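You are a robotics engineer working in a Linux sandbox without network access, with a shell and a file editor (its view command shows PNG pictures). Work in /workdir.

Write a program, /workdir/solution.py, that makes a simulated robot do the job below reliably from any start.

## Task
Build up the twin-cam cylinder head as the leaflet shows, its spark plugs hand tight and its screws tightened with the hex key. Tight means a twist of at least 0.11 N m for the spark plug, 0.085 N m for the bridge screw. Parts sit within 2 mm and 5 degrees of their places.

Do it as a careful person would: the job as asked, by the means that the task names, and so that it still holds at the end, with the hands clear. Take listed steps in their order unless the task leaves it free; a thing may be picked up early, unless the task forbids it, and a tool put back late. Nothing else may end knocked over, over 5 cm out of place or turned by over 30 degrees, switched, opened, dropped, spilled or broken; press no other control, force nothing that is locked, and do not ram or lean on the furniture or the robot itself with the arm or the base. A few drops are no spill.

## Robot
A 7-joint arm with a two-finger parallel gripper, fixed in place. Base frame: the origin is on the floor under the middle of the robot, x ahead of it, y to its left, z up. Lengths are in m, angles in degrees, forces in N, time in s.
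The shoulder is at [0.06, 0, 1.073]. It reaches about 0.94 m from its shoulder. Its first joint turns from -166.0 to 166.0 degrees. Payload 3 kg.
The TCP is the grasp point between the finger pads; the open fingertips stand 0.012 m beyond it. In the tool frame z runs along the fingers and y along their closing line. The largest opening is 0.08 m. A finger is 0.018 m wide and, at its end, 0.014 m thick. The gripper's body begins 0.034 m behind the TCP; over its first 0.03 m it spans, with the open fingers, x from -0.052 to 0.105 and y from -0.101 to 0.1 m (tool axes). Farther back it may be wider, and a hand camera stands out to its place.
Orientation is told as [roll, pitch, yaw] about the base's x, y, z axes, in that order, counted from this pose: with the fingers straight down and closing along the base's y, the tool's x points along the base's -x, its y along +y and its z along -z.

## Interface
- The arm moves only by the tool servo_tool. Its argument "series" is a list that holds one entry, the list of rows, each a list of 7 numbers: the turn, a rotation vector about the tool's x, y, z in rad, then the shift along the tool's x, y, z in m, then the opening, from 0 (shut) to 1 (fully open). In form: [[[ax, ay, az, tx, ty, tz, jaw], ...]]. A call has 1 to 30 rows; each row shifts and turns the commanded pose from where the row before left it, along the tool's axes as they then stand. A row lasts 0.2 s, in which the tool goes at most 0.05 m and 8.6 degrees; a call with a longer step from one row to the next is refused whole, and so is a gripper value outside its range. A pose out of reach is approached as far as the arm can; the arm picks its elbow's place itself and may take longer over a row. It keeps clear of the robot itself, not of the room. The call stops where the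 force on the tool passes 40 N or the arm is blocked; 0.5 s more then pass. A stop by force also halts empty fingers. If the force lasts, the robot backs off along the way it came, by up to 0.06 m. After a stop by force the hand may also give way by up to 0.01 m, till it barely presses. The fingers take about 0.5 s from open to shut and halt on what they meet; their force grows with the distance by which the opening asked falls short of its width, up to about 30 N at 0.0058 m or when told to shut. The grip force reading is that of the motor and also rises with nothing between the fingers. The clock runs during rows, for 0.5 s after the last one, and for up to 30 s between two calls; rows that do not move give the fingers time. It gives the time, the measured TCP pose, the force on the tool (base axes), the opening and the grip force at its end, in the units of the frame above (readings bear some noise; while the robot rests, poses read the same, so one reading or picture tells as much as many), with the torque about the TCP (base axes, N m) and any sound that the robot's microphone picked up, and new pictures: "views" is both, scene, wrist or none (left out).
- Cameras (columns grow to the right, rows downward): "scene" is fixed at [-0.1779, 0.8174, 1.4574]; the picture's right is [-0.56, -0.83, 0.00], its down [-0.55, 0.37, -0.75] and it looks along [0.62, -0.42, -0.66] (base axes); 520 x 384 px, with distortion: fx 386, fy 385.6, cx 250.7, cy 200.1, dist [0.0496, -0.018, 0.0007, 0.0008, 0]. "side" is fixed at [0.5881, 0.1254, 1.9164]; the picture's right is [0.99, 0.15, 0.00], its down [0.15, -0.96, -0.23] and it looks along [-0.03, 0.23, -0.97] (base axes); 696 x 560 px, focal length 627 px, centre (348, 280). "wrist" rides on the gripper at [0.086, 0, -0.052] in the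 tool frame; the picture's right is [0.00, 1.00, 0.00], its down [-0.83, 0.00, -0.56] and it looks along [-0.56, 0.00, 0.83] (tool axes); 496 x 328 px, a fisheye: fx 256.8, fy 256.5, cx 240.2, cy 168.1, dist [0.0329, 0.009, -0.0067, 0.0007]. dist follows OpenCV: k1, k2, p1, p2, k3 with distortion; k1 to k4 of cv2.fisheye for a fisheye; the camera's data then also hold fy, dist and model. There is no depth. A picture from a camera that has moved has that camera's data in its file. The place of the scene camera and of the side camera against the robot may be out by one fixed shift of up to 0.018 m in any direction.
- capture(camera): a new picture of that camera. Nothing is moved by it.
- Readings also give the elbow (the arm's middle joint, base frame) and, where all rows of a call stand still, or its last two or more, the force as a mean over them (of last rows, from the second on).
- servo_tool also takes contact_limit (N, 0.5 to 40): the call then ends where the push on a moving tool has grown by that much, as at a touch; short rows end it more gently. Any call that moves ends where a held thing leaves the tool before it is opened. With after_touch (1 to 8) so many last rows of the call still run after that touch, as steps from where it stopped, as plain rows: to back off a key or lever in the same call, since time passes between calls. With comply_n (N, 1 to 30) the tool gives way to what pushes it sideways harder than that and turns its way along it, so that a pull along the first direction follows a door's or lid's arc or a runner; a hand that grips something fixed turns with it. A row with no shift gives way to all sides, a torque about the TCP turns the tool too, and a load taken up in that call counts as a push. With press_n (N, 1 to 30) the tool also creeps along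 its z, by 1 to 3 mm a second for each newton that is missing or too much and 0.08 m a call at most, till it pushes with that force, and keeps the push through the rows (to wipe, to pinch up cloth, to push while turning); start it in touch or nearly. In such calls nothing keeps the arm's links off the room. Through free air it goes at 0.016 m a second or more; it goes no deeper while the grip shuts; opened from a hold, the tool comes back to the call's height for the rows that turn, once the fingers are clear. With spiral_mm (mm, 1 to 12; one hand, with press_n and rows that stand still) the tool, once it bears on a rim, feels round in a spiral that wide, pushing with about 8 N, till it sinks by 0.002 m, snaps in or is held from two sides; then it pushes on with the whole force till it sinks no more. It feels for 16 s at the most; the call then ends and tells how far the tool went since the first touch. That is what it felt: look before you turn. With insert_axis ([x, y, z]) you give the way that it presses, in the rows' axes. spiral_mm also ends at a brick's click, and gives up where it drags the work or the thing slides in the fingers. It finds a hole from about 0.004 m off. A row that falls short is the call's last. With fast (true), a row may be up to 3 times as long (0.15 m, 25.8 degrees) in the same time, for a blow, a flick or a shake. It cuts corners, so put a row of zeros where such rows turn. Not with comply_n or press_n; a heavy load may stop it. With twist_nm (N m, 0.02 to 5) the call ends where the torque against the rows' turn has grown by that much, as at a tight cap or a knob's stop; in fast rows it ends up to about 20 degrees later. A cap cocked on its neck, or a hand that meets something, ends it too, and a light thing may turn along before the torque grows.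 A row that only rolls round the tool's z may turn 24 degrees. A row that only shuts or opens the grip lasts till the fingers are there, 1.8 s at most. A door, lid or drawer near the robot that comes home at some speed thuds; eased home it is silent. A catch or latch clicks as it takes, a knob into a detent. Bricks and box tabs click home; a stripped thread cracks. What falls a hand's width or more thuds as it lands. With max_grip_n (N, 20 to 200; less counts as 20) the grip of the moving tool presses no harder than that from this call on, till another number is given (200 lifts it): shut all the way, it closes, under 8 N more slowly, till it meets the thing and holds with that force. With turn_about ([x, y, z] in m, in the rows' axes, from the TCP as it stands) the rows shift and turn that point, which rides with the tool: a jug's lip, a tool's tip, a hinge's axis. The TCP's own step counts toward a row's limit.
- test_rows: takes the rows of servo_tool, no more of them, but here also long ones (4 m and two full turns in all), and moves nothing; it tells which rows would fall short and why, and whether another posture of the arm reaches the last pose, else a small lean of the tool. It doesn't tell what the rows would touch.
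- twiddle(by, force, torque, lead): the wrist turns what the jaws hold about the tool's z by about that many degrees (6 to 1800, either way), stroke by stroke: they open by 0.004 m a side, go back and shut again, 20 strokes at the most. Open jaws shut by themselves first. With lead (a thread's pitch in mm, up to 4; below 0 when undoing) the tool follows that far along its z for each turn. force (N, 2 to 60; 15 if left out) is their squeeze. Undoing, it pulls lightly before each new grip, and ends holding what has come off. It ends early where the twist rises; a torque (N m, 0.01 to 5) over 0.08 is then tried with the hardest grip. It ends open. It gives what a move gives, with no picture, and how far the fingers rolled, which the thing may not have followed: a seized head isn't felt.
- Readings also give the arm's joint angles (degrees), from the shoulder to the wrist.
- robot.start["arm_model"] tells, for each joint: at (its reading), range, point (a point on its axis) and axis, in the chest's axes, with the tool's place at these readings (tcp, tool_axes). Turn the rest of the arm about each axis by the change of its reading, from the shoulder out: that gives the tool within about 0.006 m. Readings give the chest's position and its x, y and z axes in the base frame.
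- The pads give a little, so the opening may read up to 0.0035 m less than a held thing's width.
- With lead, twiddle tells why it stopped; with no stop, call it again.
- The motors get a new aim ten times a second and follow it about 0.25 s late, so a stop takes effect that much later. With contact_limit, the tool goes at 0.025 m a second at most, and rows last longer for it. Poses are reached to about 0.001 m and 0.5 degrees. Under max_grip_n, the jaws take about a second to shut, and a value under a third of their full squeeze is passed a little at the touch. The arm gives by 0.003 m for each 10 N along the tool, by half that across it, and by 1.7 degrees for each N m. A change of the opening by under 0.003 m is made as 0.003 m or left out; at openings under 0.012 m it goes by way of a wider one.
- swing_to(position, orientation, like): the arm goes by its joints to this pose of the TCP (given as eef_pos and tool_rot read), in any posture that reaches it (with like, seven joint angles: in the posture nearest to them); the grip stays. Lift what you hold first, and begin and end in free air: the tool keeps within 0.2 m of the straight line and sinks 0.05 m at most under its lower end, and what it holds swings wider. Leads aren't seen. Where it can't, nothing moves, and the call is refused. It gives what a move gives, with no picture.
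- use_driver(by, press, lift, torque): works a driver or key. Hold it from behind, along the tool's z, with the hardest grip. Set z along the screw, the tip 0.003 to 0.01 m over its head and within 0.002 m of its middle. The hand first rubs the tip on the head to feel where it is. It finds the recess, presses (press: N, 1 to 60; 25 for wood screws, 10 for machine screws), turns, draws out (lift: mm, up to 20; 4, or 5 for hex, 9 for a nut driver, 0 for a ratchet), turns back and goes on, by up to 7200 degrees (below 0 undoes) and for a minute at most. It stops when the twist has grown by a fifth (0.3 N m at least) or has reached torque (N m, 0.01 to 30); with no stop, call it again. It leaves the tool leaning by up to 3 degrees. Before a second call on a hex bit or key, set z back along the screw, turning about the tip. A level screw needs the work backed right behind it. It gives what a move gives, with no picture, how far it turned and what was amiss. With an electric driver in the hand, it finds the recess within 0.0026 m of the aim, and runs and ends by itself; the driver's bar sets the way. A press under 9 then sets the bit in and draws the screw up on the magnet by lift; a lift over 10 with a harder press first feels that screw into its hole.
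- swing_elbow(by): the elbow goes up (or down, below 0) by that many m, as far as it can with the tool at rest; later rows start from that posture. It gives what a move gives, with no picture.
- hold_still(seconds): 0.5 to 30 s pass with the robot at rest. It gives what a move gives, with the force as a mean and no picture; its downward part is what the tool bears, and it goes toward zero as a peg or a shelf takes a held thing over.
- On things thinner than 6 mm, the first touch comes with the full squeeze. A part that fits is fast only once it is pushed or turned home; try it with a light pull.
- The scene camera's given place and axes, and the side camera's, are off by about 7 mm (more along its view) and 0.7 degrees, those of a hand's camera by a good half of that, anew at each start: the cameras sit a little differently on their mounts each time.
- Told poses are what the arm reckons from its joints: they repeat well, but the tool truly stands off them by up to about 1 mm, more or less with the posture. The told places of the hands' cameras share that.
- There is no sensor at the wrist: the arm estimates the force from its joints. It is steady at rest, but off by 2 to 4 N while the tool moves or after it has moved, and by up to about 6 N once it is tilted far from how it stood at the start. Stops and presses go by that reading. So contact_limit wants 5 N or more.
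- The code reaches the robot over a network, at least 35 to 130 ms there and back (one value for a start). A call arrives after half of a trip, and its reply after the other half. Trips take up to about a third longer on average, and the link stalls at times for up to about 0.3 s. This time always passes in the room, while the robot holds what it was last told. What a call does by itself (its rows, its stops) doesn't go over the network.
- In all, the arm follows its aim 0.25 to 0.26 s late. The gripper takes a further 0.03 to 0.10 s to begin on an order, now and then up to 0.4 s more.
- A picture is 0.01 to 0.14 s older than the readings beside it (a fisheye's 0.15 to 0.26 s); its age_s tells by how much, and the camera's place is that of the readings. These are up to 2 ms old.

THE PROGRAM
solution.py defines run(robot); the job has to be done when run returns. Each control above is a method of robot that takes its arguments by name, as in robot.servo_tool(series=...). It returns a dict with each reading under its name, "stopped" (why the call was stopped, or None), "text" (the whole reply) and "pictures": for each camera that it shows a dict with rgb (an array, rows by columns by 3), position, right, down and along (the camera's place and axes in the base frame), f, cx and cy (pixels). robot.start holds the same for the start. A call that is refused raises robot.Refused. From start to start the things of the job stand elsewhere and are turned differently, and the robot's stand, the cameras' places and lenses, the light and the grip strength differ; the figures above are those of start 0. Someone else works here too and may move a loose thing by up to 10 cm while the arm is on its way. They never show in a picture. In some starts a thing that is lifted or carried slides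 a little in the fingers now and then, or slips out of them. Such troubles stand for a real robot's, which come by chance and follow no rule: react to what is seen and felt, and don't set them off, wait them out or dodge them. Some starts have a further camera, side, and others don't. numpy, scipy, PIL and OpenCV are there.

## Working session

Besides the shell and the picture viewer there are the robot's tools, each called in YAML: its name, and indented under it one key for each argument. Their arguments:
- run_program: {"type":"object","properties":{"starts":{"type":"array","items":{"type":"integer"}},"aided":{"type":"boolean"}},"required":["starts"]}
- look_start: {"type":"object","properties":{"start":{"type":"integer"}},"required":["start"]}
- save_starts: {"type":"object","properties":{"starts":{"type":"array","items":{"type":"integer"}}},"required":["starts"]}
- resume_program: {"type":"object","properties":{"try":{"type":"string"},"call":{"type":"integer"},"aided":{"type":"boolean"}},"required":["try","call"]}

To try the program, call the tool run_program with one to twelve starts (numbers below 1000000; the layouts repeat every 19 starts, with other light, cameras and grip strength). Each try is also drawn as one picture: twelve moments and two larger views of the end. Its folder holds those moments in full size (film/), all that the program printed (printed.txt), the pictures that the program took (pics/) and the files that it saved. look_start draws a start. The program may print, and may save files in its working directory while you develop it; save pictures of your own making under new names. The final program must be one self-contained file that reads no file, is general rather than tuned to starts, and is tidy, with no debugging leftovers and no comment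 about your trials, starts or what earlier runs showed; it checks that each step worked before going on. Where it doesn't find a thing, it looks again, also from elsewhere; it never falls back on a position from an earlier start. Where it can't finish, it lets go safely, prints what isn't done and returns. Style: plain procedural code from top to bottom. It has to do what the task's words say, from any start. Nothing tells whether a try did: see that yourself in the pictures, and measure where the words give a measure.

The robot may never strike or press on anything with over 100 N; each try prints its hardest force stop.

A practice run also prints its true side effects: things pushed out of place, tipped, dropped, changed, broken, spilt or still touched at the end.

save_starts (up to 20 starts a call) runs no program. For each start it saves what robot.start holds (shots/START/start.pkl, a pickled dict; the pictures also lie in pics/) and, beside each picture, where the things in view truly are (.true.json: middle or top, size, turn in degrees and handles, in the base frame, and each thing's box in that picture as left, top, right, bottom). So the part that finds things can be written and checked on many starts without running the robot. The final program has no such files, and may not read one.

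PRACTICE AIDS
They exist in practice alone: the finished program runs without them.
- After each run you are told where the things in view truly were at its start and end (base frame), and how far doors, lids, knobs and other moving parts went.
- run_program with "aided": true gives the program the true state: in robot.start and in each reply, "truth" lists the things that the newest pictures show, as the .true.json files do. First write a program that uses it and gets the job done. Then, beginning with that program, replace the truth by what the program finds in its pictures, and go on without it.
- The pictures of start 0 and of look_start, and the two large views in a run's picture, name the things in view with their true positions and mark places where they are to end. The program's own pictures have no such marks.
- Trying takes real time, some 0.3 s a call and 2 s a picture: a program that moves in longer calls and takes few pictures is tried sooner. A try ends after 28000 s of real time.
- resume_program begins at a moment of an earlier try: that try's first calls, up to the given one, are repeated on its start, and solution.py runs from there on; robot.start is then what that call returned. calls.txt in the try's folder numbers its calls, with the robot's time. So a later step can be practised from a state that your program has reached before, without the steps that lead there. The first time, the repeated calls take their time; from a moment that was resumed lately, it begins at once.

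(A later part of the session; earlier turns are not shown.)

run_program:
  starts: [44,45,66,53,54,55,56,68,59,76,84,61]
  aided: true

```text
start 44: the program ran to its end; ended at 2772 s after 766 calls; force stops 0; side effects: none; picture: runs/031_start44/film.png
truly, at the start (base frame, m): large tappet middle [-0.003, 0.774, 0.752], turned 58.0 degrees; large tappet middle [0.0, 0.614, 0.752], turned -48.0 degrees; large tappet middle [0.116, 0.53, 0.752], turned -3.0 degrees; large tappet middle [0.289, 0.369, 0.752], turned 97.0 degrees; small tappet middle [0.17, 0.468, 0.752], turned 35.0 degrees; small tappet middle [0.009, 0.519, 0.752], turned -141.0 degrees; small tappet middle [0.063, 0.727, 0.752], turned 97.0 degrees; small tappet middle [0.096, 0.469, 0.752], turned -155.0 degrees; inlet camshaft middle [0.527, 0.562, 0.759], turned 138.0 degrees; exhaust camshaft middle [0.327, 0.736, 0.758], turned -48.0 degrees; bearing bridge middle [0.543, 0.304, 0.749], turned 59.0 degrees; bearing bridge middle [0.479, 0.268, 0.749], turned -137.0 degrees; spark plug middle [0.45, 0.093, 0.75], turned -143.0 degrees; spark plug middle [0.675, 0.094, 0.75], turned -111.0 degrees; bridge screw middle [0.387, 0.354, 0.752], turned -36.0 degrees; bridge screw middle [0.647, 0.437, 0.744], turned 22.0 degrees
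truly, at the end (base frame, m): large tappet middle [0.444, 0.48, 0.819], turned -86.0 degrees; large tappet middle [0.384, 0.539, 0.819], turned -62.0 degrees; large tappet middle [0.409, 0.515, 0.819], turned -18.0 degrees; large tappet middle [0.468, 0.455, 0.819], turned -149.0 degrees; small tappet middle [0.323, 0.478, 0.819], turned 180.0 degrees; small tappet middle [0.348, 0.454, 0.819], turned 94.0 degrees; small tappet middle [0.383, 0.419, 0.819], turned 48.0 degrees; small tappet middle [0.407, 0.394, 0.819], turned -161.0 degrees; inlet camshaft middle [0.417, 0.506, 0.844], turned -45.0 degrees; exhaust camshaft middle [0.36, 0.442, 0.844], turned -45.0 degrees; bearing bridge middle [0.334, 0.529, 0.853], turned -45.0 degrees; bearing bridge middle [0.458, 0.405, 0.853], turned -45.0 degrees; spark plug middle [0.366, 0.497, 0.848], turned -74.0 degrees; spark plug middle [0.426, 0.437, 0.848], turned -145.0 degrees; bridge screw middle [0.413, 0.359, 0.853], turned -123.0 degrees; bridge screw middle [0.503, 0.45, 0.853], turned -129.0 degrees
614 Trying again: the screw lies where neither the hand nor the key gets at it
766 end t=2772 cpu=352

start 45: the program ran to its end; ended at 2697 s after 725 calls; force stops 4, the hardest at 40 N; side effects: none; picture: runs/031_start45/film.png
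truly, at the start (base frame, m): large tappet middle [0.68, 0.416, 0.752], turned 164.0 degrees; large tappet middle [0.34, 0.489, 0.752], turned -109.0 degrees; large tappet middle [0.285, 0.547, 0.752], turned 159.0 degrees; large tappet middle [0.265, 0.175, 0.752], turned -152.0 degrees; small tappet middle [0.313, 0.4, 0.752], turned -114.0 degrees; small tappet middle [0.448, 0.69, 0.752], turned 84.0 degrees; small tappet middle [0.286, 0.236, 0.752], turned 176.0 degrees; small tappet middle [0.271, 0.298, 0.752], turned -37.0 degrees; inlet camshaft middle [0.446, 0.49, 0.776], turned -101.0 degrees; exhaust camshaft middle [0.523, 0.469, 0.776], turned -101.0 degrees; bearing bridge middle [0.435, 0.04, 0.749], turned 109.0 degrees; bearing bridge middle [0.608, 0.203, 0.749], turned 170.0 degrees; spark plug middle [0.434, -0.114, 0.75], turned -127.0 degrees; spark plug middle [0.547, 0.058, 0.75], turned 134.0 degrees; bridge screw middle [0.318, 0.1, 0.744], turned -108.0 degrees; bridge screw middle [0.242, -0.248, 0.744], turned -168.0 degrees
truly, at the end (base frame, m): large tappet middle [0.503, 0.176, 0.819], turned 154.0 degrees; large tappet middle [0.503, 0.224, 0.819], turned 62.0 degrees; large tappet middle [0.503, 0.26, 0.819], turned 140.0 degrees; large tappet middle [0.503, 0.141, 0.819], turned 107.0 degrees; small tappet middle [0.417, 0.259, 0.819], turned -146.0 degrees; small tappet middle [0.417, 0.176, 0.819], turned 42.0 degrees; small tappet middle [0.417, 0.141, 0.819], turned 65.0 degrees; small tappet middle [0.417, 0.225, 0.819], turned 123.0 degrees; inlet camshaft middle [0.503, 0.214, 0.844], turned -90.0 degrees; exhaust camshaft middle [0.417, 0.208, 0.844], turned -90.0 degrees; bearing bridge middle [0.46, 0.288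, 0.853], turned -90.0 degrees; bearing bridge middle [0.46, 0.112, 0.853], turned 90.0 degrees; spark plug middle [0.46, 0.242, 0.848], turned -130.0 degrees; spark plug middle [0.46, 0.158, 0.848], turned -173.0 degrees; bridge screw middle [0.524, 0.112, 0.853], turned -149.0 degrees; bridge screw middle [0.396, 0.112, 0.853], turned -74.0 degrees
442 Trying again: the bridge has slipped out of the fingers
725 end t=2696 cpu=246

start 66: the program ran to its end; ended at 2924 s after 850 calls; force stops 0; side effects: none; picture: runs/031_start66/film.png
truly, at the start (base frame, m): large tappet middle [0.91, 0.201, 0.752], turned -8.0 degrees; large tappet middle [0.492, 0.073, 0.752], turned -99.0 degrees; large tappet middle [0.577, 0.109, 0.752], turned 121.0 degrees; large tappet middle [0.493, -0.127, 0.752], turned 1.0 degrees; small tappet middle [0.585, 0.216, 0.752], turned 120.0 degrees; small tappet middle [0.577, -0.068, 0.752], turned 104.0 degrees; small tappet middle [0.552, 0.358, 0.752], turned 141.0 degrees; small tappet middle [0.782, 0.384, 0.752], turned 20.0 degrees; inlet camshaft middle [0.668, 0.062, 0.759], turned -4.0 degrees; exhaust camshaft middle [0.771, 0.217, 0.776], turned -90.0 degrees; bearing bridge middle [0.732, -0.271, 0.749], turned -80.0 degrees; bearing bridge middle [0.741, -0.359, 0.749], turned -108.0 degrees; spark plug middle [0.483, -0.322, 0.75], turned 28.0 degrees; spark plug middle [0.599, -0.251, 0.75], turned -115.0 degrees; bridge screw middle [0.704, -0.461, 0.744], turned -124.0 degrees; bridge screw middle [0.54, -0.539, 0.744], turned -126.0 degrees
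truly, at the end (base frame, m): large tappet middle [0.753, -0.16, 0.819], turned 64.0 degrees; large tappet middle [0.753, -0.125, 0.819], turned -119.0 degrees; large tappet middle [0.753, -0.041, 0.819], turned 111.0 degrees; large tappet middle [0.753, -0.076, 0.819], turned -119.0 degrees; small tappet middle [0.667, -0.041, 0.819], turned -28.0 degrees; small tappet middle [0.667, -0.125, 0.819], turned 74.0 degrees; small tappet middle [0.667, -0.076, 0.819], turned -170.0 degrees; small tappet middle [0.667, -0.16, 0.819], turned 139.0 degrees; inlet camshaft middle [0.753, -0.087, 0.844], turned -90.0 degrees; exhaust camshaft middle [0.667, -0.093, 0.844], turned -90.0 degrees; bearing bridge middle [0.71, -0.188, 0.853], turned -90.0 degrees; bearing bridge middle [0.71, -0.012, 0.853], turned 90.0 degrees; spark plug middle [0.71, -0.058, 0.848], turned -7.0 degrees; spark plug middle [0.71, -0.142, 0.848], turned 164.0 degrees; bridge screw middle [0.646, -0.188, 0.853], turned -146.0 degrees; bridge screw middle [0.646, -0.012, 0.853], turned 180.0 degrees
694 Trying again: the key has not stayed in the block
765 Trying again: the key has not stayed in the block
850 Not done: inlet cam, 1 not fitted and 0 not known to be tight
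850 end t=2924 cpu=244

start 53: the program ran to its end; ended at 2316 s after 661 calls; force stops 0; side effects: none; picture: runs/031_start53/film.png
truly, at the start (base frame, m): large tappet middle [0.45, 0.129, 0.752], turned 5.0 degrees; large tappet middle [0.526, 0.06, 0.752], turned 159.0 degrees; large tappet middle [0.538, 0.231, 0.752], turned 114.0 degrees; large tappet middle [0.545, 0.175, 0.752], turned -140.0 degrees; small tappet middle [0.482, -0.075, 0.752], turned 13.0 degrees; small tappet middle [0.5, 0.329, 0.752], turned 117.0 degrees; small tappet middle [0.583, 0.088, 0.752], turned -8.0 degrees; small tappet middle [0.429, -0.251, 0.752], turned 40.0 degrees; inlet camshaft middle [0.645, 0.134, 0.776], turned -89.0 degrees; exhaust camshaft middle [0.83, 0.197, 0.758], turned -94.0 degrees; bearing bridge middle [0.499, -0.196, 0.749], turned 11.0 degrees; bearing bridge middle [0.732, -0.396, 0.749], turned -63.0 degrees; spark plug middle [0.447, -0.446, 0.75], turned -159.0 degrees; spark plug middle [0.61, -0.399, 0.75], turned 8.0 degrees; bridge screw middle [0.659, -0.304, 0.744], turned -163.0 degrees; bridge screw middle [0.83, -0.143, 0.744], turned -78.0 degrees
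truly, at the end (base frame, m): large tappet middle [0.703, -0.126, 0.819], turned -106.0 degrees; large tappet middle [0.703, -0.091, 0.819], turned 118.0 degrees; large tappet middle [0.703, -0.174, 0.819], turned 85.0 degrees; large tappet middle [0.703, -0.209, 0.819], turned -10.0 degrees; small tappet middle [0.617, -0.21, 0.819], turned -106.0 degrees; small tappet middle [0.617, -0.126, 0.819], turned 177.0 degrees; small tappet middle [0.617, -0.174, 0.819], turned -59.0 degrees; small tappet middle [0.617, -0.09, 0.819], turned 91.0 degrees; inlet camshaft middle [0.703, -0.136, 0.844], turned -90.0 degrees; exhaust camshaft middle [0.617, -0.143, 0.844], turned -90.0 degrees; bearing bridge middle [0.66, -0.238, 0.853], turned 90.0 degrees; bearing bridge middle [0.66, -0.062, 0.853], turned -90.0 degrees; spark plug middle [0.66, -0.192, 0.848], turned 176.0 degrees; spark plug middle [0.66, -0.108, 0.848], turned 120.0 degrees; bridge screw middle [0.724, -0.062, 0.853], turned -82.0 degrees; bridge screw middle [0.724, -0.238, 0.853], turned -150.0 degrees
661 end t=2316 cpu=162

start 54: the program ran to its end; ended at 1995 s after 694 calls; force stops 3, the hardest at 40 N; side effects: none; picture: runs/031_start54/film.png
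truly, at the start (base frame, m): large tappet middle [0.229, 0.493, 0.752], turned -58.0 degrees; large tappet middle [0.148, 0.494, 0.752], turned 127.0 degrees; large tappet middle [0.439, 0.179, 0.752], turned 142.0 degrees; large tappet middle [0.305, 0.513, 0.752], turned 67.0 degrees; small tappet middle [0.466, 0.259, 0.752], turned -177.0 degrees; small tappet middle [0.408, 0.412, 0.752], turned 77.0 degrees; small tappet middle [0.342, 0.312, 0.752], turned -109.0 degrees; small tappet middle [0.234, 0.608, 0.752], turned 56.0 degrees; inlet camshaft middle [0.404, 0.55, 0.776], turned -28.0 degrees; exhaust camshaft middle [0.447, 0.618, 0.776], turned -28.0 degrees; bearing bridge middle [0.811, 0.313, 0.749], turned 46.0 degrees; bearing bridge middle [0.766, 0.136, 0.749], turned 27.0 degrees; spark plug middle [0.884, 0.178, 0.75], turned -122.0 degrees; spark plug middle [0.743, 0.269, 0.75], turned 125.0 degrees; bridge screw middle [0.491, 0.195, 0.744], turned -94.0 degrees; bridge screw middle [0.47, 0.315, 0.748], turned -10.0 degrees
truly, at the end (base frame, m): large tappet middle [0.621, 0.373, 0.819], turned 118.0 degrees; large tappet middle [0.656, 0.339, 0.819], turned 117.0 degrees; large tappet middle [0.596, 0.398, 0.819], turned -174.0 degrees; large tappet middle [0.68, 0.314, 0.819], turned -177.0 degrees; small tappet middle [0.62, 0.253, 0.819], turned -122.0 degrees; small tappet middle [0.561, 0.312, 0.819], turned -88.0 degrees; small tappet middle [0.595, 0.278, 0.819], turned 176.0 degrees; small tappet middle [0.536, 0.337, 0.819], turned -30.0 degrees; inlet camshaft middle [0.629, 0.366, 0.844], turned -45.0 degrees; exhaust camshaft middle [0.572, 0.3, 0.844], turned -45.0 degrees; bearing bridge middle [0.67, 0.263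, 0.854], turned -45.0 degrees; bearing bridge middle [0.546, 0.388, 0.853], turned -45.0 degrees; spark plug middle [0.578, 0.355, 0.848], turned -10.0 degrees; spark plug middle [0.638, 0.296, 0.848], turned -144.0 degrees; bridge screw middle [0.5, 0.342, 0.859], turned -123.0 degrees; bridge screw middle [0.468, 0.316, 0.744], turned 31.0 degrees
60 Trying again: the plug has slipped out of the fingers
91 Trying again: the arm did not get there: stopped in row 2: the held thing left the tool; the commanded pose is now the measured one
220 Trying again: the large tappet has slipped out of the fingers
508 Trying again: the screw has slipped out of the fingers
584 Trying again: the fingers did not get hold of the screw
679 Trying again: the arm did not get there: stopped in row 4: the held thing left the tool; the commanded pose is now the measured one
694 ain'])
                ~~~~~~~~~~~^^^^^^^^^^^^^^^^^^^^^^^^^^^^^^^^^^^^^^
  File "solution.py", line 2292, in g
    try: r = f(*a, **k)
             ~^^^^^^^^^
  File "solution.py", line 1865, in plan_stroke
    kind, maps, best = thing['kind'], surroundings(of_kind('key')[0]), dict(gain=0.003)
                                                   ~~~~~~~~~~~~~~^^^
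IndexError: list index out of range

694 end t=1995 cpu=304

start 55: the program ran to its end; ended at 2661 s after 723 calls; force stops 1, the hardest at 40 N; side effects: none; picture: runs/031_start55/film.png
truly, at the start (base frame, m): large tappet middle [0.135, 0.526, 0.752], turned -132.0 degrees; large tappet middle [0.048, 0.518, 0.752], turned -93.0 degrees; large tappet middle [-0.056, 0.599, 0.752], turned -40.0 degrees; large tappet middle [0.335, 0.8, 0.752], turned -174.0 degrees; small tappet middle [0.067, 0.62, 0.752], turned 123.0 degrees; small tappet middle [0.31, 0.609, 0.752], turned -87.0 degrees; small tappet middle [0.137, 0.455, 0.752], turned 6.0 degrees; small tappet middle [0.261, 0.366, 0.752], turned -162.0 degrees; inlet camshaft middle [0.155, 0.669, 0.776], turned -42.0 degrees; exhaust camshaft middle [0.213, 0.725, 0.776], turned -42.0 degrees; bearing bridge middle [0.584, 0.301, 0.749], turned 118.0 degrees; bearing bridge middle [0.546, 0.195, 0.749], turned -132.0 degrees; spark plug middle [0.356, 0.278, 0.75], turned 79.0 degrees; spark plug middle [0.639, 0.069, 0.75], turned 179.0 degrees; bridge screw middle [0.754, 0.293, 0.744], turned -136.0 degrees; bridge screw middle [0.295, 0.254, 0.744], turned -111.0 degrees
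truly, at the end (base frame, m): large tappet middle [0.385, 0.539, 0.819], turned -177.0 degrees; large tappet middle [0.444, 0.479, 0.819], turned -96.0 degrees; large tappet middle [0.409, 0.514, 0.819], turned -154.0 degrees; large tappet middle [0.469, 0.455, 0.819], turned -109.0 degrees; small tappet middle [0.323, 0.479, 0.819], turned 0.0 degrees; small tappet middle [0.383, 0.419, 0.819], turned 168.0 degrees; small tappet middle [0.208, 0.567, 0.756], turned 145.0 degrees; small tappet middle [0.348, 0.453, 0.819], turned -37.0 degrees; inlet camshaft middle [0.417, 0.507, 0.844], turned -45.0 degrees; exhaust camshaft middle [0.36, 0.442, 0.844], turned -45.0 degrees; bearing bridge middle [0.458, 0.404, 0.853], turned -45.0 degrees; bearing bridge middle [0.334, 0.529, 0.853], turned 135.0 degrees; spark plug middle [0.426, 0.437, 0.848], turned -165.0 degrees; spark plug middle [0.366, 0.496, 0.848], turned -82.0 degrees; bridge screw middle [0.289, 0.484, 0.853], turned -119.0 degrees; bridge screw middle [0.379, 0.574, 0.853], turned -64.0 degrees
191 Trying again: the arm did not get there: stopped in row 2: the held thing left the tool; the commanded pose is now the measured one
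206 Trying again: the large tappet has slipped out of the fingers
270 Trying again: the small tappet has slipped out of the fingers
723 end t=2661 cpu=167

start 56: the program ran to its end; ended at 2636 s after 763 calls; force stops 1, the hardest at 40 N; side effects: none; picture: runs/031_start56/film.png
truly, at the start (base frame, m): large tappet middle [0.921, 0.118, 0.752], turned 145.0 degrees; large tappet middle [0.576, -0.002, 0.752], turned 156.0 degrees; large tappet middle [0.584, 0.168, 0.752], turned 69.0 degrees; large tappet middle [0.842, -0.01, 0.752], turned -91.0 degrees; small tappet middle [0.492, 0.157, 0.752], turned 54.0 degrees; small tappet middle [0.589, 0.114, 0.752], turned 85.0 degrees; small tappet middle [0.492, -0.016, 0.752], turned -83.0 degrees; small tappet middle [0.499, 0.271, 0.752], turned -91.0 degrees; inlet camshaft middle [0.69, 0.188, 0.776], turned -90.0 degrees; exhaust camshaft middle [0.58, 0.339, 0.758], turned -80.0 degrees; bearing bridge middle [0.744, -0.281, 0.749], turned 88.0 degrees; bearing bridge middle [0.56, -0.162, 0.749], turned 156.0 degrees; spark plug middle [0.481, -0.331, 0.75], turned -25.0 degrees; spark plug middle [0.545, -0.557, 0.75], turned -141.0 degrees; bridge screw middle [0.725, -0.382, 0.744], turned -34.0 degrees; bridge screw middle [0.497, -0.448, 0.744], turned -167.0 degrees
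truly, at the end (base frame, m): large tappet middle [0.753, -0.124, 0.819], turned -57.0 degrees; large tappet middle [0.753, -0.076, 0.819], turned -43.0 degrees; large tappet middle [0.753, -0.041, 0.819], turned 38.0 degrees; large tappet middle [0.753, -0.16, 0.819], turned -179.0 degrees; small tappet middle [0.667, -0.076, 0.819], turned -147.0 degrees; small tappet middle [0.667, -0.159, 0.819], turned -134.0 degrees; small tappet middle [0.667, -0.041, 0.819], turned -72.0 degrees; small tappet middle [0.667, -0.124, 0.819], turned -91.0 degrees; inlet camshaft middle [0.753, -0.086, 0.844], turned -90.0 degrees; exhaust camshaft middle [0.667, -0.093, 0.844], turned -90.0 degrees; bearing bridge middle [0.71, -0.188, 0.853], turned 89.0 degrees; bearing bridge middle [0.71, -0.012, 0.853], turned 90.0 degrees; spark plug middle [0.71, -0.058, 0.848], turned 131.0 degrees; spark plug middle [0.71, -0.142, 0.848], turned 163.0 degrees; bridge screw middle [0.646, -0.012, 0.853], turned -149.0 degrees; bridge screw middle [0.774, -0.012, 0.853], turned -108.0 degrees
264 Trying again: the small tappet has slipped out of the fingers
639 Trying again: the block is not where it was
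660 Trying again: the key has not stayed in the block
763 end t=2636 cpu=233

start 68: the program ran to its end; ended at 2768 s after 746 calls; force stops 0; side effects: none; picture: runs/031_start68/film.png
truly, at the start (base frame, m): large tappet middle [0.372, 0.333, 0.752], turned -62.0 degrees; large tappet middle [0.12, 0.493, 0.752], turned 177.0 degrees; large tappet middle [0.127, 0.662, 0.752], turned -102.0 degrees; large tappet middle [0.281, 0.471, 0.752], turned -101.0 degrees; small tappet middle [0.18, 0.517, 0.752], turned -17.0 degrees; small tappet middle [0.5, 0.606, 0.752], turned -177.0 degrees; small tappet middle [0.228, 0.439, 0.752], turned 95.0 degrees; small tappet middle [0.396, 0.257, 0.752], turned 3.0 degrees; inlet camshaft middle [0.302, 0.561, 0.776], turned -51.0 degrees; exhaust camshaft middle [0.368, 0.607, 0.776], turned -51.0 degrees; bearing bridge middle [0.713, 0.324, 0.749], turned -19.0 degrees; bearing bridge middle [0.812, 0.265, 0.749], turned 110.0 degrees; spark plug middle [0.448, 0.202, 0.75], turned -81.0 degrees; spark plug middle [0.513, 0.243, 0.75], turned -118.0 degrees; bridge screw middle [0.426, 0.3, 0.744], turned -89.0 degrees; bridge screw middle [0.792, 0.006, 0.744], turned -178.0 degrees
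truly, at the end (base frame, m): large tappet middle [0.61, 0.384, 0.819], turned 83.0 degrees; large tappet middle [0.55, 0.444, 0.819], turned 102.0 degrees; large tappet middle [0.585, 0.409, 0.819], turned -128.0 degrees; large tappet middle [0.526, 0.468, 0.819], turned -15.0 degrees; small tappet middle [0.524, 0.348, 0.819], turned -174.0 degrees; small tappet middle [0.549, 0.324, 0.819], turned -39.0 degrees; small tappet middle [0.49, 0.383, 0.819], turned -39.0 degrees; small tappet middle [0.465, 0.408, 0.819], turned 70.0 degrees; inlet camshaft middle [0.559, 0.436, 0.844], turned -45.0 degrees; exhaust camshaft middle [0.501, 0.371, 0.844], turned -45.0 degrees; bearing bridge middle [0.6, 0.334, 0.853], turned -45.0 degrees; bearing bridge middle [0.475, 0.458, 0.853], turned 135.0 degrees; spark plug middle [0.508, 0.426, 0.848], turned 179.0 degrees; spark plug middle [0.567, 0.366, 0.848], turned -164.0 degrees; bridge screw middle [0.645, 0.379, 0.853], turned -152.0 degrees; bridge screw middle [0.52, 0.503, 0.853], turned -24.0 degrees
746 end t=2768 cpu=232

start 59: the program ran to its end; ended at 2861 s after 786 calls; force stops 1, the hardest at 40 N; side effects: none; picture: runs/031_start59/film.png
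truly, at the start (base frame, m): large tappet middle [0.574, 0.169, 0.752], turned -38.0 degrees; large tappet middle [0.496, 0.015, 0.752], turned 67.0 degrees; large tappet middle [0.548, 0.299, 0.752], turned 24.0 degrees; large tappet middle [0.485, 0.118, 0.752], turned 28.0 degrees; small tappet middle [0.718, 0.321, 0.752], turned -123.0 degrees; small tappet middle [0.463, -0.134, 0.752], turned -45.0 degrees; small tappet middle [0.55, 0.041, 0.752], turned 28.0 degrees; small tappet middle [0.524, -0.124, 0.752], turned 35.0 degrees; inlet camshaft middle [0.677, 0.13, 0.776], turned -102.0 degrees; exhaust camshaft middle [0.754, 0.108, 0.776], turned -102.0 degrees; bearing bridge middle [0.471, -0.232, 0.749], turned 63.0 degrees; bearing bridge middle [0.647, -0.387, 0.749], turned -73.0 degrees; spark plug middle [0.654, -0.633, 0.75], turned -103.0 degrees; spark plug middle [0.706, -0.296, 0.75], turned -107.0 degrees; bridge screw middle [0.601, -0.452, 0.744], turned 108.0 degrees; bridge screw middle [0.442, -0.559, 0.744], turned 105.0 degrees
truly, at the end (base frame, m): large tappet middle [0.703, -0.209, 0.819], turned 151.0 degrees; large tappet middle [0.703, -0.091, 0.819], turned 77.0 degrees; large tappet middle [0.703, -0.174, 0.819], turned -178.0 degrees; large tappet middle [0.703, -0.126, 0.819], turned 168.0 degrees; small tappet middle [0.617, -0.091, 0.819], turned 46.0 degrees; small tappet middle [0.617, -0.174, 0.819], turned -95.0 degrees; small tappet middle [0.617, -0.126, 0.819], turned -122.0 degrees; small tappet middle [0.617, -0.21, 0.819], turned 92.0 degrees; inlet camshaft middle [0.703, -0.137, 0.844], turned -90.0 degrees; exhaust camshaft middle [0.617, -0.142, 0.844], turned -90.0 degrees; bearing bridge middle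 [0.66, -0.062, 0.853], turned -90.0 degrees; bearing bridge middle [0.66, -0.238, 0.853], turned -90.0 degrees; spark plug middle [0.66, -0.192, 0.848], turned -120.0 degrees; spark plug middle [0.66, -0.108, 0.848], turned 4.0 degrees; bridge screw middle [0.724, -0.062, 0.853], turned -77.0 degrees; bridge screw middle [0.596, -0.062, 0.853], turned 175.0 degrees
786 end t=2861 cpu=357

start 76: the program ran to its end; ended at 2804 s after 783 calls; force stops 0; side effects: none; picture: runs/031_start76/film.png
truly, at the start (base frame, m): large tappet middle [0.404, 0.539, 0.752], turned -155.0 degrees; large tappet middle [0.351, 0.584, 0.752], turned -72.0 degrees; large tappet middle [0.489, 0.376, 0.752], turned 19.0 degrees; large tappet middle [0.26, 0.649, 0.752], turned 178.0 degrees; small tappet middle [0.361, 0.445, 0.752], turned -87.0 degrees; small tappet middle [0.471, 0.293, 0.752], turned -98.0 degrees; small tappet middle [0.419, 0.474, 0.752], turned 132.0 degrees; small tappet middle [0.214, 0.744, 0.752], turned -170.0 degrees; inlet camshaft middle [0.407, 0.655, 0.776], turned -40.0 degrees; exhaust camshaft middle [0.462, 0.713, 0.776], turned -40.0 degrees; bearing bridge middle [0.791, 0.272, 0.749], turned 74.0 degrees; bearing bridge middle [0.925, 0.088, 0.749], turned -130.0 degrees; spark plug middle [0.543, 0.181, 0.75], turned 136.0 degrees; spark plug middle [0.739, 0.202, 0.75], turned -145.0 degrees; bridge screw middle [0.803, 0.447, 0.744], turned 114.0 degrees; bridge screw middle [0.672, 0.107, 0.744], turned 27.0 degrees
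truly, at the end (base frame, m): large tappet middle [0.716, 0.42, 0.819], turned 92.0 degrees; large tappet middle [0.632, 0.504, 0.819], turned -116.0 degrees; large tappet middle [0.657, 0.479, 0.819], turned 164.0 degrees; large tappet middle [0.691, 0.444, 0.819], turned 54.0 degrees; small tappet middle [0.571, 0.443, 0.819], turned -81.0 degrees; small tappet middle [0.655, 0.359, 0.819], turned 116.0 degrees; small tappet middle [0.63, 0.384, 0.819], turned -133.0 degrees; small tappet middle [0.596, 0.418, 0.819], turned -95.0 degrees; inlet camshaft middle [0.665, 0.471, 0.844], turned -45.0 degrees; exhaust camshaft middle [0.608, 0.406, 0.844], turned -45.0 degrees; bearing bridge middle [0.581, 0.494, 0.853], turned -45.0 degrees; bearing bridge middle [0.705, 0.369, 0.853], turned 135.0 degrees; spark plug middle [0.614, 0.461, 0.848], turned 168.0 degrees; spark plug middle [0.673, 0.402, 0.848], turned -163.0 degrees; bridge screw middle [0.751, 0.414, 0.853], turned -144.0 degrees; bridge screw middle [0.536, 0.448, 0.853], turned -96.0 degrees
519 Trying again: the key has not stayed in the block
783 end t=2804 cpu=240

start 84: the program ran to its end; ended at 4357 s after 1155 calls; force stops 0; side effects: none; picture: runs/031_start84/film.png
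truly, at the start (base frame, m): large tappet middle [0.178, 0.667, 0.752], turned 35.0 degrees; large tappet middle [0.23, 0.63, 0.752], turned 92.0 degrees; large tappet middle [0.1, 0.568, 0.752], turned 7.0 degrees; large tappet middle [0.001, 0.736, 0.752], turned -62.0 degrees; small tappet middle [0.089, 0.642, 0.752], turned -172.0 degrees; small tappet middle [0.181, 0.765, 0.752], turned -34.0 degrees; small tappet middle [0.038, 0.612, 0.752], turned 150.0 degrees; small tappet middle [0.15, 0.61, 0.752], turned -106.0 degrees; inlet camshaft middle [0.319, 0.398, 0.759], turned 152.0 degrees; exhaust camshaft middle [0.352, 0.808, 0.776], turned -49.0 degrees; bearing bridge middle [0.592, 0.396, 0.749], turned 141.0 degrees; bearing bridge middle [0.655, 0.563, 0.749], turned 47.0 degrees; spark plug middle [0.741, 0.166, 0.75], turned -162.0 degrees; spark plug middle [0.698, 0.424, 0.75], turned -61.0 degrees; bridge screw middle [0.596, 0.551, 0.749], turned 71.0 degrees; bridge screw middle [0.479, 0.33, 0.744], turned -78.0 degrees
truly, at the end (base frame, m): large tappet middle [0.455, 0.61, 0.819], turned 0.0 degrees; large tappet middle [0.539, 0.526, 0.819], turned 147.0 degrees; large tappet middle [0.514, 0.551, 0.819], turned 102.0 degrees; large tappet middle [0.48, 0.585, 0.819], turned 22.0 degrees; small tappet middle [0.419, 0.525, 0.819], turned -98.0 degrees; small tappet middle [0.478, 0.465, 0.819], turned -89.0 degrees; small tappet middle [0.394, 0.549, 0.819], turned -65.0 degrees; small tappet middle [0.453, 0.49, 0.819], turned -13.0 degrees; inlet camshaft middle [0.487, 0.578, 0.844], turned -45.0 degrees; exhaust camshaft middle [0.43, 0.513, 0.844], turned -45.0 degrees; bearing bridge middle [0.404, 0.6, 0.853], turned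 135.0 degrees; bearing bridge middle [0.529, 0.476, 0.853], turned 135.0 degrees; spark plug middle [0.437, 0.567, 0.848], turned -82.0 degrees; spark plug middle [0.496, 0.508, 0.848], turned -143.0 degrees; bridge screw middle [0.483, 0.43, 0.853], turned -131.0 degrees; bridge screw middle [0.574, 0.521, 0.853], turned 144.0 degrees
821 Trying again: the screw lies where neither the hand nor the key gets at it
910 Trying again: the screw lies where neither the hand nor the key gets at it
952 Trying again: the screw lies where neither the hand nor the key gets at it
984 Trying again: the block is not where it was
1155 end t=4357 cpu=909

start 61: the program ran to its end; ended at 3164 s after 1070 calls; force stops 2, the hardest at 40 N; side effects: none; picture: runs/031_start61/film.png
truly, at the start (base frame, m): large tappet middle [0.247, 0.514, 0.752], turned 118.0 degrees; large tappet middle [0.357, 0.166, 0.752], turned 91.0 degrees; large tappet middle [0.298, 0.244, 0.752], turned 130.0 degrees; large tappet middle [0.447, 0.033, 0.752], turned -43.0 degrees; small tappet middle [0.257, 0.335, 0.752], turned -64.0 degrees; small tappet middle [0.445, 0.281, 0.752], turned 146.0 degrees; small tappet middle [0.343, 0.373, 0.752], turned 21.0 degrees; small tappet middle [0.348, 0.268, 0.752], turned -93.0 degrees; inlet camshaft middle [0.509, 0.291, 0.759], turned -136.0 degrees; exhaust camshaft middle [0.473, 0.485, 0.776], turned -44.0 degrees; bearing bridge middle [0.579, -0.093, 0.749], turned -125.0 degrees; bearing bridge middle [0.804, 0.039, 0.749], turned -57.0 degrees; spark plug middle [0.905, -0.17, 0.75], turned 9.0 degrees; spark plug middle [0.538, 0.081, 0.75], turned -54.0 degrees; bridge screw middle [0.736, 0.265, 0.744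], turned 17.0 degrees; bridge screw middle [0.76, 0.074, 0.744], turned -25.0 degrees
truly, at the end (base frame, m): large tappet middle [0.596, 0.256, 0.819], turned 13.0 degrees; large tappet middle [0.681, 0.172, 0.819], turned 102.0 degrees; large tappet middle [0.656, 0.197, 0.819], turned -154.0 degrees; large tappet middle [0.621, 0.232, 0.819], turned -168.0 degrees; small tappet middle [0.561, 0.171, 0.819], turned -87.0 degrees; small tappet middle [0.62, 0.112, 0.819], turned -113.0 degrees; small tappet middle [0.595, 0.136, 0.819], turned -46.0 degrees; small tappet middle [0.536, 0.195, 0.819], turned -18.0 degrees; inlet camshaft middle [0.629, 0.224, 0.844], turned -45.0 degrees; exhaust camshaft middle [0.572, 0.159, 0.844], turned -45.0 degrees; bearing bridge middle [0.546, 0.246, 0.854], turned -45.0 degrees; bearing bridge middle [0.67, 0.122, 0.854], turned -45.0 degrees; spark plug middle [0.638, 0.154, 0.848], turned -87.0 degrees; spark plug middle [0.578, 0.214, 0.848], turned 65.0 degrees; bridge screw middle [0.625, 0.076, 0.859], turned -112.0 degrees; bridge screw middle [0.591, 0.291, 0.859], turned 1.0 degrees
318 Trying again: the large tappet has slipped out of the fingers
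420 Trying again: the small tappet has slipped out of the fingers
862 Trying again: the fingers did not get hold of the screw
903 Trying again: the fingers did not get hold of the screw
952 Trying again: the fingers did not get hold of the screw
974 Trying again: the fingers met something on the way to the screw
1011 Trying again: the fingers did not get hold of the screw
1052 Trying again: the fingers did not get hold of the screw
1052 Stopped: a step failed again and again
1070 Not done: screw, 1 not fitted and 3 not known to be tight
1070 end t=3164 cpu=538
```

```bash
cd /workdir; W=190 dev/lg 031_start55 262 345 'forget\|best_pick\|look_round\|recover' | head -90
```

```text
 264 864 refit -> 0.9149 small tappet<-175.2 -190.8 -81.8|0 0 1> [cam264] TRUE-me [-0.3 0.5 0. ] tilt 0 me 0.0
 267 870 lower -> 0.0001189 <-173.8 -190.8 -55.6|-0.34 0.03 -0.94> off [ 0.3 -0.3 0.1]
 268 871 grasp -> None grip(use 0 w 26) n5 open 25.0
 269 872 insert <-60.5 -43.2 15.5|0.34 0.06 -0.94> 0.0106
 270 878 * servo_tool <-127.2 -85.1 71.6|0.07 -0.04 -1> heard: thud | stopped in row 24: the held thing left the tool; the commanded pose is now the measured one
 270 878 PRINT Trying again: the small tappet has slipped out of the fingers
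 271 879 find_again small tappet<-132.1 -82.2 -93.6|0.23 -0.14 0.96>
 277 896 refit -> 0.9163 small tappet<-203.7 -56.3 -76.8|0.02 -0.41 0.91> [cam275 cam273 cam277] TRUE-me [0.2 1.2 0.1] tilt 28 me 24.4
 277 896 refit -> 0.3366 small tappet<-205.6 -63.8 -82.0|0 0 1> [cam275 cam273 cam277] TRUE-me [2.3 3.7 4.3] tilt 28 me 0.0
 277 896 refit -> 0.9163 small tappet<-203.7 -56.3 -76.8|0.02 -0.41 0.91> [cam275 cam273 cam277] TRUE-me [0.2 1.2 0.1] tilt 28 me 24.4
 277 896 refit -> 0.3366 small tappet<-205.6 -63.8 -82.0|0 0 1> [cam275 cam273 cam277] TRUE-me [2.3 3.7 4.3] tilt 28 me 0.0
 277 896 search -> None missing ['small tappet']
 285 917 refit -> 0.96 small tappet<-203.6 -56.1 -77.5|0.02 -0.41 0.91> [cam283 cam281 cam285] TRUE-me [0. 1. 0.8] tilt 28 me 24.3
 285 917 refit -> 0.5051 small tappet<-203.3 -64.1 -82.0|0 0 1> [cam283 cam281 cam285] TRUE-me [-0.1 4. 4.2] tilt 28 me 0.0
 285 917 refit -> 0.4 small tappet<-217.1 60.7 -58.1|0.01 0.01 -1> [cam285 cam283] TRUE-me [ 55.7 -19.9 0.5] tilt 0 me 179.1
 285 917 refit -> 0.3478 small tappet<-218.0 60.4 -49.6|0.01 0.01 -1> [cam285 cam283] TRUE-me [ 56.6 -19.6 -8. ] tilt 0 me 179.0
 285 917 refit -> 0.3333 small tappet<-224.3 62.3 -70.2|1 0.01 -0.08> [cam285 cam283] TRUE-me [ 51. -21.6 1.5] tilt 0 me 94.6
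 285 917 refit -> 0.2903 small tappet<-222.3 63.4 -59.5|0.99 -0.02 -0.11> [cam285 cam283] TRUE-me [ 49. -22.3 -8.9] tilt 0 me 96.5
 285 917 refit -> 0.4444 small tappet<-216.7 60.3 -81.8|0 0 1> [cam285 cam283] TRUE-me [ 55.4 -19.4 0.1] tilt 0 me 0.3
 285 917 refit -> 0.4444 small tappet<-218.0 60.8 -73.8|0 -0.01 1> [cam285 cam283] TRUE-me [ 56.7 -19.8 -7.9] tilt 0 me 0.4
 285 917 refit -> 0.9264 small tappet<-203.1 -65.9 -55.5|-0.02 0.40 -0.92> [cam283 cam281 cam285] TRUE-me [-0. 1. 0.9] tilt 28 me 156.3
 285 917 refit -> 0.5022 small tappet<-203.3 -63.6 -58.0|0 0 -1> [cam283 cam281 cam285] TRUE-me [0. 3.5 4.4] tilt 28 me 180.0
 285 917 refit -> 0 small tappet<-349.1 60.0 -71.0|0.99 0.13 -0.01> [cam285 cam283] TRUE-me [175.9 -20.6 1.4] tilt 0 me 90.6
 285 917 refit -> 0.2292 small tappet<-348.3 63.4 -60.6|1 0.09 -0.02> [cam285 cam283] TRUE-me [175.1 -23.6 -8.9] tilt 0 me 90.9
 285 917 refit -> 0 small tappet<-244.5 60.1 -60.9|0 0.02 -1> [cam285 cam283] TRUE-me [ 83.2 -19.4 3.2] tilt 0 me 178.7
 285 917 refit -> 0 small tappet<-244.5 60.1 -49.6|0 0.02 -1> [cam285 cam283] TRUE-me [ 83.2 -19.4 -8. ] tilt 0 me 178.7
 285 917 refit -> 0.96 small tappet<-203.6 -56.1 -77.5|0.02 -0.41 0.91> [cam283 cam281 cam285] TRUE-me [0. 1. 0.8] tilt 28 me 24.3
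 285 917 refit -> 0.5051 small tappet<-203.3 -64.1 -82.0|0 0 1> [cam283 cam281 cam285] TRUE-me [-0.1 4. 4.2] tilt 28 me 0.0
 285 917 FOUND small tappet<-203.3 -64.1 -82.0|0 0 1> TRUE-me [-0.1 4. 4.2] tilt 28 me 0.0
 285 917 approach small tappet<-341.2 -123.4 -81.9|0 0 1> <-340.5 -124.2 -55.8|-0.24 0.24 -0.94> 0.033 
 287 926 refit -> 0.88 small tappet<-341.5 -123.4 -81.9|0 0 1> [cam287] TRUE-me [0.1 0.9 0.2] tilt 0 me 0.0
 290 932 lower -> 0.0002992 <-341.2 -124.0 -55.6|-0.24 0.24 -0.94> off [-0.2 0.4 0.3]
 291 933 grasp -> None grip(use 0 w 26) n4 open 25.0
 292 934 insert <-60.5 -43.2 15.5|0.34 0.06 -0.94> 0.0106
 299 949 lower -> -3.496e-05 <-59.9 -43.0 15.7|0.33 0.07 -0.94> off [ 0.2 -0.1 -0. ]
 301 951 press_home small tappet<-59.3 -42.7 -10.6|0 -0.01 1> <-59.5 -43.0 -14.6|0 0 1>
 306 960 lower -> 0.002997 <-55.9 -39.9 23.3|0.20 0.17 -0.97> off [-0.8 0.1 3. ]
 307 962 press_home -> True 
 307 962 install small tappet <-24.5 -43.0 -14.6|0 0 1> 0.004 0.0106
 307 962 approach small tappet<-25.9 -166.6 -81.7|0 0 1> <-26.6 -167.3 -55.6|0.24 0.24 -0.94> 0.033 
 309 970 refit -> 0.8778 small tappet<-25.4 -166.6 -81.7|0 0 1> [cam309] TRUE-me [ 0.6 0.6 -0. ] tilt 0 me 0.0
 312 976 lower -> 6.004e-05 <-25.7 -167.1 -55.6|0.24 0.24 -0.94> off [ 0.5 -0.1 0.1]
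 313 977 grasp -> None grip(use 0 w 26) n5 open 24.6
 314 978 insert <-23.5 -43.2 15.5|-0.34 0.06 -0.94> 0.0106
 322 997 lower -> 0.0001032 <-23.9 -42.5 15.6|-0.33 0.06 -0.94> off [0.5 0.4 0.1]
 324 999 press_home small tappet<-24.5 -42.4 -10.5|0 0 1> <-24.5 -43.0 -14.6|0 0 1>
 330 1016 lower -> 0.002918 <-24.9 -43.2 21.3|0 0 -1> off [-0.4 0.1 2.9]
 331 1018 press_home -> True 
 331 1018 install small tappet <24.5 -43.0 -14.6|0 0 1> 0.004 0.0106
 331 1018 approach small tappet<-203.3 -64.1 -82.0|0 0 1> <-203.6 -63.7 -56.9|0.12 -0.12 -0.98> 0.033 
 333 1025 refit -> 0.3333 small tappet<-205.4 -63.6 -82.0|0 0 1> [cam333] TRUE-me [2. 3.5 4.2] tilt 28 me 0.0
 333 1025 find_again small tappet<-203.3 -64.1 -82.0|0 0 1>
 340 1046 refit -> 0.9333 small tappet<-204.1 -57.1 -77.8|0.04 -0.37 0.93> [cam335 cam340 cam337] TRUE-me [0.3 1.5 1. ] tilt 28 me 21.8
 340 1046 refit -> 0.4624 small tappet<-203.5 -65.0 -81.9|0 0 1> [cam335 cam340 cam337] TRUE-me [0.1 5. 4.2] tilt 28 me 0.0
 340 1046 refit -> 0.9182 small tappet<-203.2 -65.8 -55.7|-0.02 0.37 -0.93> [cam335 cam340 cam337] TRUE-me [0.2 1.3 1.2] tilt 28 me 158.5
 340 1046 refit -> 0.4279 small tappet<-203.5 -64.7 -58.0|0 0 -1> [cam335 cam340 cam337] TRUE-me [0.1 4.6 4.4] tilt 28 me 180.0
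 340 1046 refit -> 0.06849 small tappet<-330.2 -25.4 -52.9|0 -0.01 -1> [cam340 cam337] TRUE-me [126.9 -34.6 -0.8] tilt 28 me 179.7
 340 1046 refit -> 0.05505 small tappet<-329.3 -25.1 -49.8|0 0 -1> [cam340 cam337] TRUE-me [126. -35. -3.8] tilt 28 me 179.8
 340 1046 refit -> 0.9333 small tappet<-204.1 -57.1 -77.8|0.04 -0.37 0.93> [cam335 cam340 cam337] TRUE-me [0.3 1.5 1. ] tilt 28 me 21.8
 340 1046 refit -> 0.4624 small tappet<-203.5 -65.0 -81.9|0 0 1> [cam335 cam340 cam337] TRUE-me [0.1 5. 4.2] tilt 28 me 0.0
 340 1046 FOUND small tappet<-203.5 -65.0 -81.9|0 0 1> TRUE-me [0.1 5. 4.2] tilt 28 me 0.0
 340 1046 approach -> False 
 340 1046 approach small tappet<-203.5 -65.0 -81.9|0 0 1> <-203.7 -66.0 -55.9|0.09 0.33 -0.94> 0.033 
 342 1051 refit -> 0.2762 small tappet<-202.1 -61.1 -81.9|0 0 1> [cam342] TRUE-me [-1.2 1.1 4.2] tilt 28 me 0.0
 342 1051 find_again small tappet<-203.5 -65.0 -81.9|0 0 1>
```

```bash
cd /workdir; W=170 dev/lg 031_start55 342 420 'refit\|forget\|best_pick\|look_round\|recover' | head -50; W=170 dev/lg 031_start55 342 420 | grep -B8 "second_look" | head -40
```

```text
 342 1051 find_again small tappet<-203.5 -65.0 -81.9|0 0 1>
 349 1074 search -> None missing ['small tappet']
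 357 1095 FOUND small tappet<-203.2 -65.1 -81.9|0 0 1> TRUE-me [-0.1 5. 4.2] tilt 28 me 0.0
 357 1095 approach -> False 
 357 1095 approach small tappet<-203.2 -65.1 -81.9|0 0 1> <-203.5 -66.1 -55.9|0.09 0.33 -0.94> 0.033 
 359 1101 find_again small tappet<-203.2 -65.1 -81.9|0 0 1>
 365 1118 search -> None missing ['small tappet']
 373 1139 search -> None missing ['small tappet']
 373 1139 approach -> False 
 373 1139 approach small tappet<-161.4 40.7 -81.8|0 0 1> <-161.4 40.7 -58.1|0 0 -1> 0.033 
 379 1158 lower -> 0.000618 <-161.3 40.5 -57.5|-0.01 0 -1> off [0.5 0.4 0.6]
 380 1160 grasp -> None grip(use 0 w 26) n1 open 24.6
 381 1161 insert <24.5 -43.0 13.1|0 0 -1> 0.0106
 389 1180 lower -> 0.0003 <24.3 -43.2 14.0|-0.01 0.01 -1> off [-0.1 0.1 0.3]
 391 1182 press_home small tappet<24.2 -43.0 -10.3|0.01 0 1> <24.5 -43.0 -14.6|0 0 1>
 396 1190 lower -> 0.002818 <24.8 -43.0 21.2|0 0 -1> off [ 0.2 -0.2 2.8]
 397 1192 press_home -> True 
 397 1192 install small tappet <59.5 -43.0 -14.6|0 0 1> 0.004 0.0106
 403 1208 second_look -> True 
 403 1208 press_home small tappet<59.3 -43.3 -13.4|-0.02 0 1> <59.5 -43.0 -14.6|0 0 1>
 407 1217 lower -> -0.0003025 <54.6 -38.5 20.0|-0.20 0.16 -0.97> off [ 0.2 1.1 -0.3]
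 408 1218 press_home -> False 
 414 1235 second_look -> True 
 414 1235 install inlet cam <0.0 43.0 22.5|0 0 1> 0 0.011
 414 1235 approach inlet cam<-299.7 -25.2 -45.6|0 -0.02 1> <-341.7 -27.0 -42.7|0.01 -0.18 -0.98> 0.0246 
 419 1247 lower -> 0.0003906 <-341.5 -26.8 -42.3|0.02 -0.19 -0.98> off [0.2 0. 0.4]
 420 1249 grasp -> None grip(use 0 w 18) n241 open 17.2
 397 1192 forget small tappet<24.5 -43.0 -14.6|0 0 1>
 397 1192 install small tappet <59.5 -43.0 -14.6|0 0 1> 0.004 0.0106
 403 1208 refit -> 0.3423 small tappet<59.0 -44.4 -18.6|0.01 0.01 1> [cam399 cam401 cam403] TRUE-me [-34.7 1.9 3.9] tilt 0 me 0.5
 403 1208 refit -> 0.3763 small tappet<59.4 -44.7 -18.6|0 0 1> [cam399 cam401 cam403] TRUE-me [-35. 2.2 3.9] tilt 0 me 0.4
 403 1208 refit -> 0.4882 small tappet<59.3 -43.1 -12.6|-0.02 -0.01 1> [cam399 cam401 cam403] TRUE-me [-34.6 0.7 -2.1] tilt 0 me 1.2
 403 1208 refit -> 0.4132 small tappet<59.3 -43.3 -13.4|-0.02 0 1> [cam399 cam401 cam403] TRUE-me [-34.6 0.9 -1.3] tilt 0 me 1.4
 403 1208 refit -> 0.4304 small tappet<59.3 -43.2 -12.2|-0.03 -0.01 1> [cam399 cam401 cam403] TRUE-me [-34.5 0.9 -2.6] tilt 0 me 1.9
 403 1208 refit -> 0.4094 small tappet<59.4 -42.4 -12.6|-0.03 -0.03 1> [cam399 cam401 cam403] TRUE-me [-34.6 0.4 -2.1] tilt 0 me 2.6
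 403 1208 second_look -> True 
--
 407 1217 lower -> -0.0003025 <54.6 -38.5 20.0|-0.20 0.16 -0.97> off [ 0.2 1.1 -0.3]
 408 1218 press_home -> False 
 414 1235 refit -> 0.3 small tappet<60.5 -42.7 -18.3|-0.09 0.02 1> [cam410 cam412 cam414] TRUE-me [-35. 0.1 3.6] tilt 0 me 5.1
 414 1235 refit -> 0.3495 small tappet<61.0 -42.9 -18.7|-0.09 0.01 1> [cam410 cam412 cam414] TRUE-me [-35.5 0.3 4. ] tilt 0 me 5.2
 414 1235 refit -> 0.4065 small tappet<59.6 -43.5 -12.7|-0.04 0.01 1> [cam410 cam412 cam414] TRUE-me [-34.6 0.9 -2. ] tilt 0 me 2.5
 414 1235 refit -> 0.4128 small tappet<59.5 -43.6 -14.5|-0.03 0.03 1> [cam410 cam412 cam414] TRUE-me [-34.7 0.8 -0.2] tilt 0 me 2.4
 414 1235 refit -> 0.3261 small tappet<59.1 -43.7 -6.4|0 -0.04 1> [cam410 cam412 cam414] TRUE-me [-34.7 1.8 -8.3] tilt 0 me 2.4
 414 1235 refit -> 0.3744 small tappet<59.3 -43.7 -6.3|-0.01 -0.06 1> [cam410 cam412 cam414] TRUE-me [-34.8 1.9 -8.4] tilt 0 me 3.2
 414 1235 second_look -> True 
```

```bash
cd /workdir; W=170 dev/lg 031_start66 680 850 'refit\|best_pick\|recover\|lower\|gauge ' | grep -v "use_driver\|tighten_screw\|hold_key" | head -60
```

```text
 688 1904 find_again key<183.5 -141.6 28.2|0.01 0.03 1>
 688 1904 look_round [ 0.568 -0.284 0.804] key<183.5 -141.6 28.2|0.01 0.03 1>
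 694 1922 forget key<183.5 -141.6 28.2|0.01 0.03 1>
 694 1922 FOUND key<189.8 -142.3 28.1|0.10 0.03 0.99> 
 694 1922 PRINT Trying again: the key has not stayed in the block
 694 1922 approach key<189.8 -142.3 28.1|0.10 0.03 0.99> <190.1 -142.2 31.1|-0.10 -0.03 -0.99> 0.0235 
 700 1935 grasp -> None grip(use 0 w 16) n0 open 17.0
 745 2616 return_key
 745 2616 put_aside ..
 745 2616 stow <240.2 -145.1 31.9|0 0 -1>
 745 2616 insert <240.2 -145.1 31.9|0 0 -1> 0.011 block<275.3 -145.0 -82.1|0 0 1>
 759 2648 find_again key<241.0 -144.7 27.0|0.04 0.01 1>
 759 2648 look_round [ 0.566 -0.34 0.803] key<241.0 -144.7 27.0|0.04 0.01 1>
 765 2665 forget key<241.0 -144.7 27.0|0.04 0.01 1>
 765 2665 FOUND key<227.7 -140.1 27.7|-0.13 0.05 0.99> 
 765 2665 PRINT Trying again: the key has not stayed in the block
 765 2665 return_key
 765 2665 approach key<227.7 -140.1 27.7|-0.13 0.05 0.99> <228.8 -140.4 30.5|-0.36 0.09 -0.93> 0.08 
 771 2677 grasp -> None grip(use 1 w 74) n16 open 74.1
 772 2678 stow <395.4 73.2 32.8|0.11 0.49 -0.87>
 772 2678 insert <395.4 73.2 32.8|0.11 0.49 -0.87> 0.03 stand<395.7 74.7 -81.8|0 0 1>
 795 2735 second_look -> True 
 797 2752 gauge_roll -> -3.787 TRUE-me [-1.1 -0.5 -0.4] tilt 1 me 3.8
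 797 2752 roll_back inlet cam<0.0 43.0 22.5|0 0.07 1> <0.0 43.0 22.5|0 0 1>
 797 2752 approach inlet cam<0.0 43.0 22.5|0 0.07 1> <-42.0 44.2 26.8|0 -0.27 -0.96> 0.0246
 799 2755 find_again inlet cam<0.0 43.0 22.5|0 0.07 1>
 799 2755 look_round [ 0.753 -0.087 0.844] inlet cam<0.0 43.0 22.5|0 0.07 1>
 806 2777 forget inlet cam<0.0 43.0 22.5|0 0.07 1>
 806 2777 search -> None missing ['inlet cam']
 815 2800 search -> None missing ['inlet cam']
 815 2800 approach -> False 
 821 2817 second_look -> True 
 823 2833 gauge_roll -> -3.516 TRUE-me [-1.1 -0.5 -0.4] tilt 1 me 3.5
 823 2833 roll_back inlet cam<0.0 43.0 22.5|0 0.06 1> <0.0 43.0 22.5|0 0 1>
 823 2833 approach inlet cam<0.0 43.0 22.5|0 0.06 1> <-42.0 44.2 26.8|0 -0.27 -0.96> 0.0246
 829 2848 grasp -> None grip(use 0 w 18) n365 open 17.3
 838 2870 second_look -> True 
 840 2886 gauge_roll -> -0.001594 TRUE-me [-0.1 -0.5 -0.4] tilt 4 me 0.0
 847 2909 second_look -> True 
 849 2920 gauge_roll -> 2.075 TRUE-me [-0.5 -0.5 -0.4] tilt 3 me 2.1
 849 2920 wind_up
 850 2924 PRINT Not done: inlet cam, 1 not fitted and 0 not known to be tight
 850 2924 PRINT end t=2924 cpu=244
```

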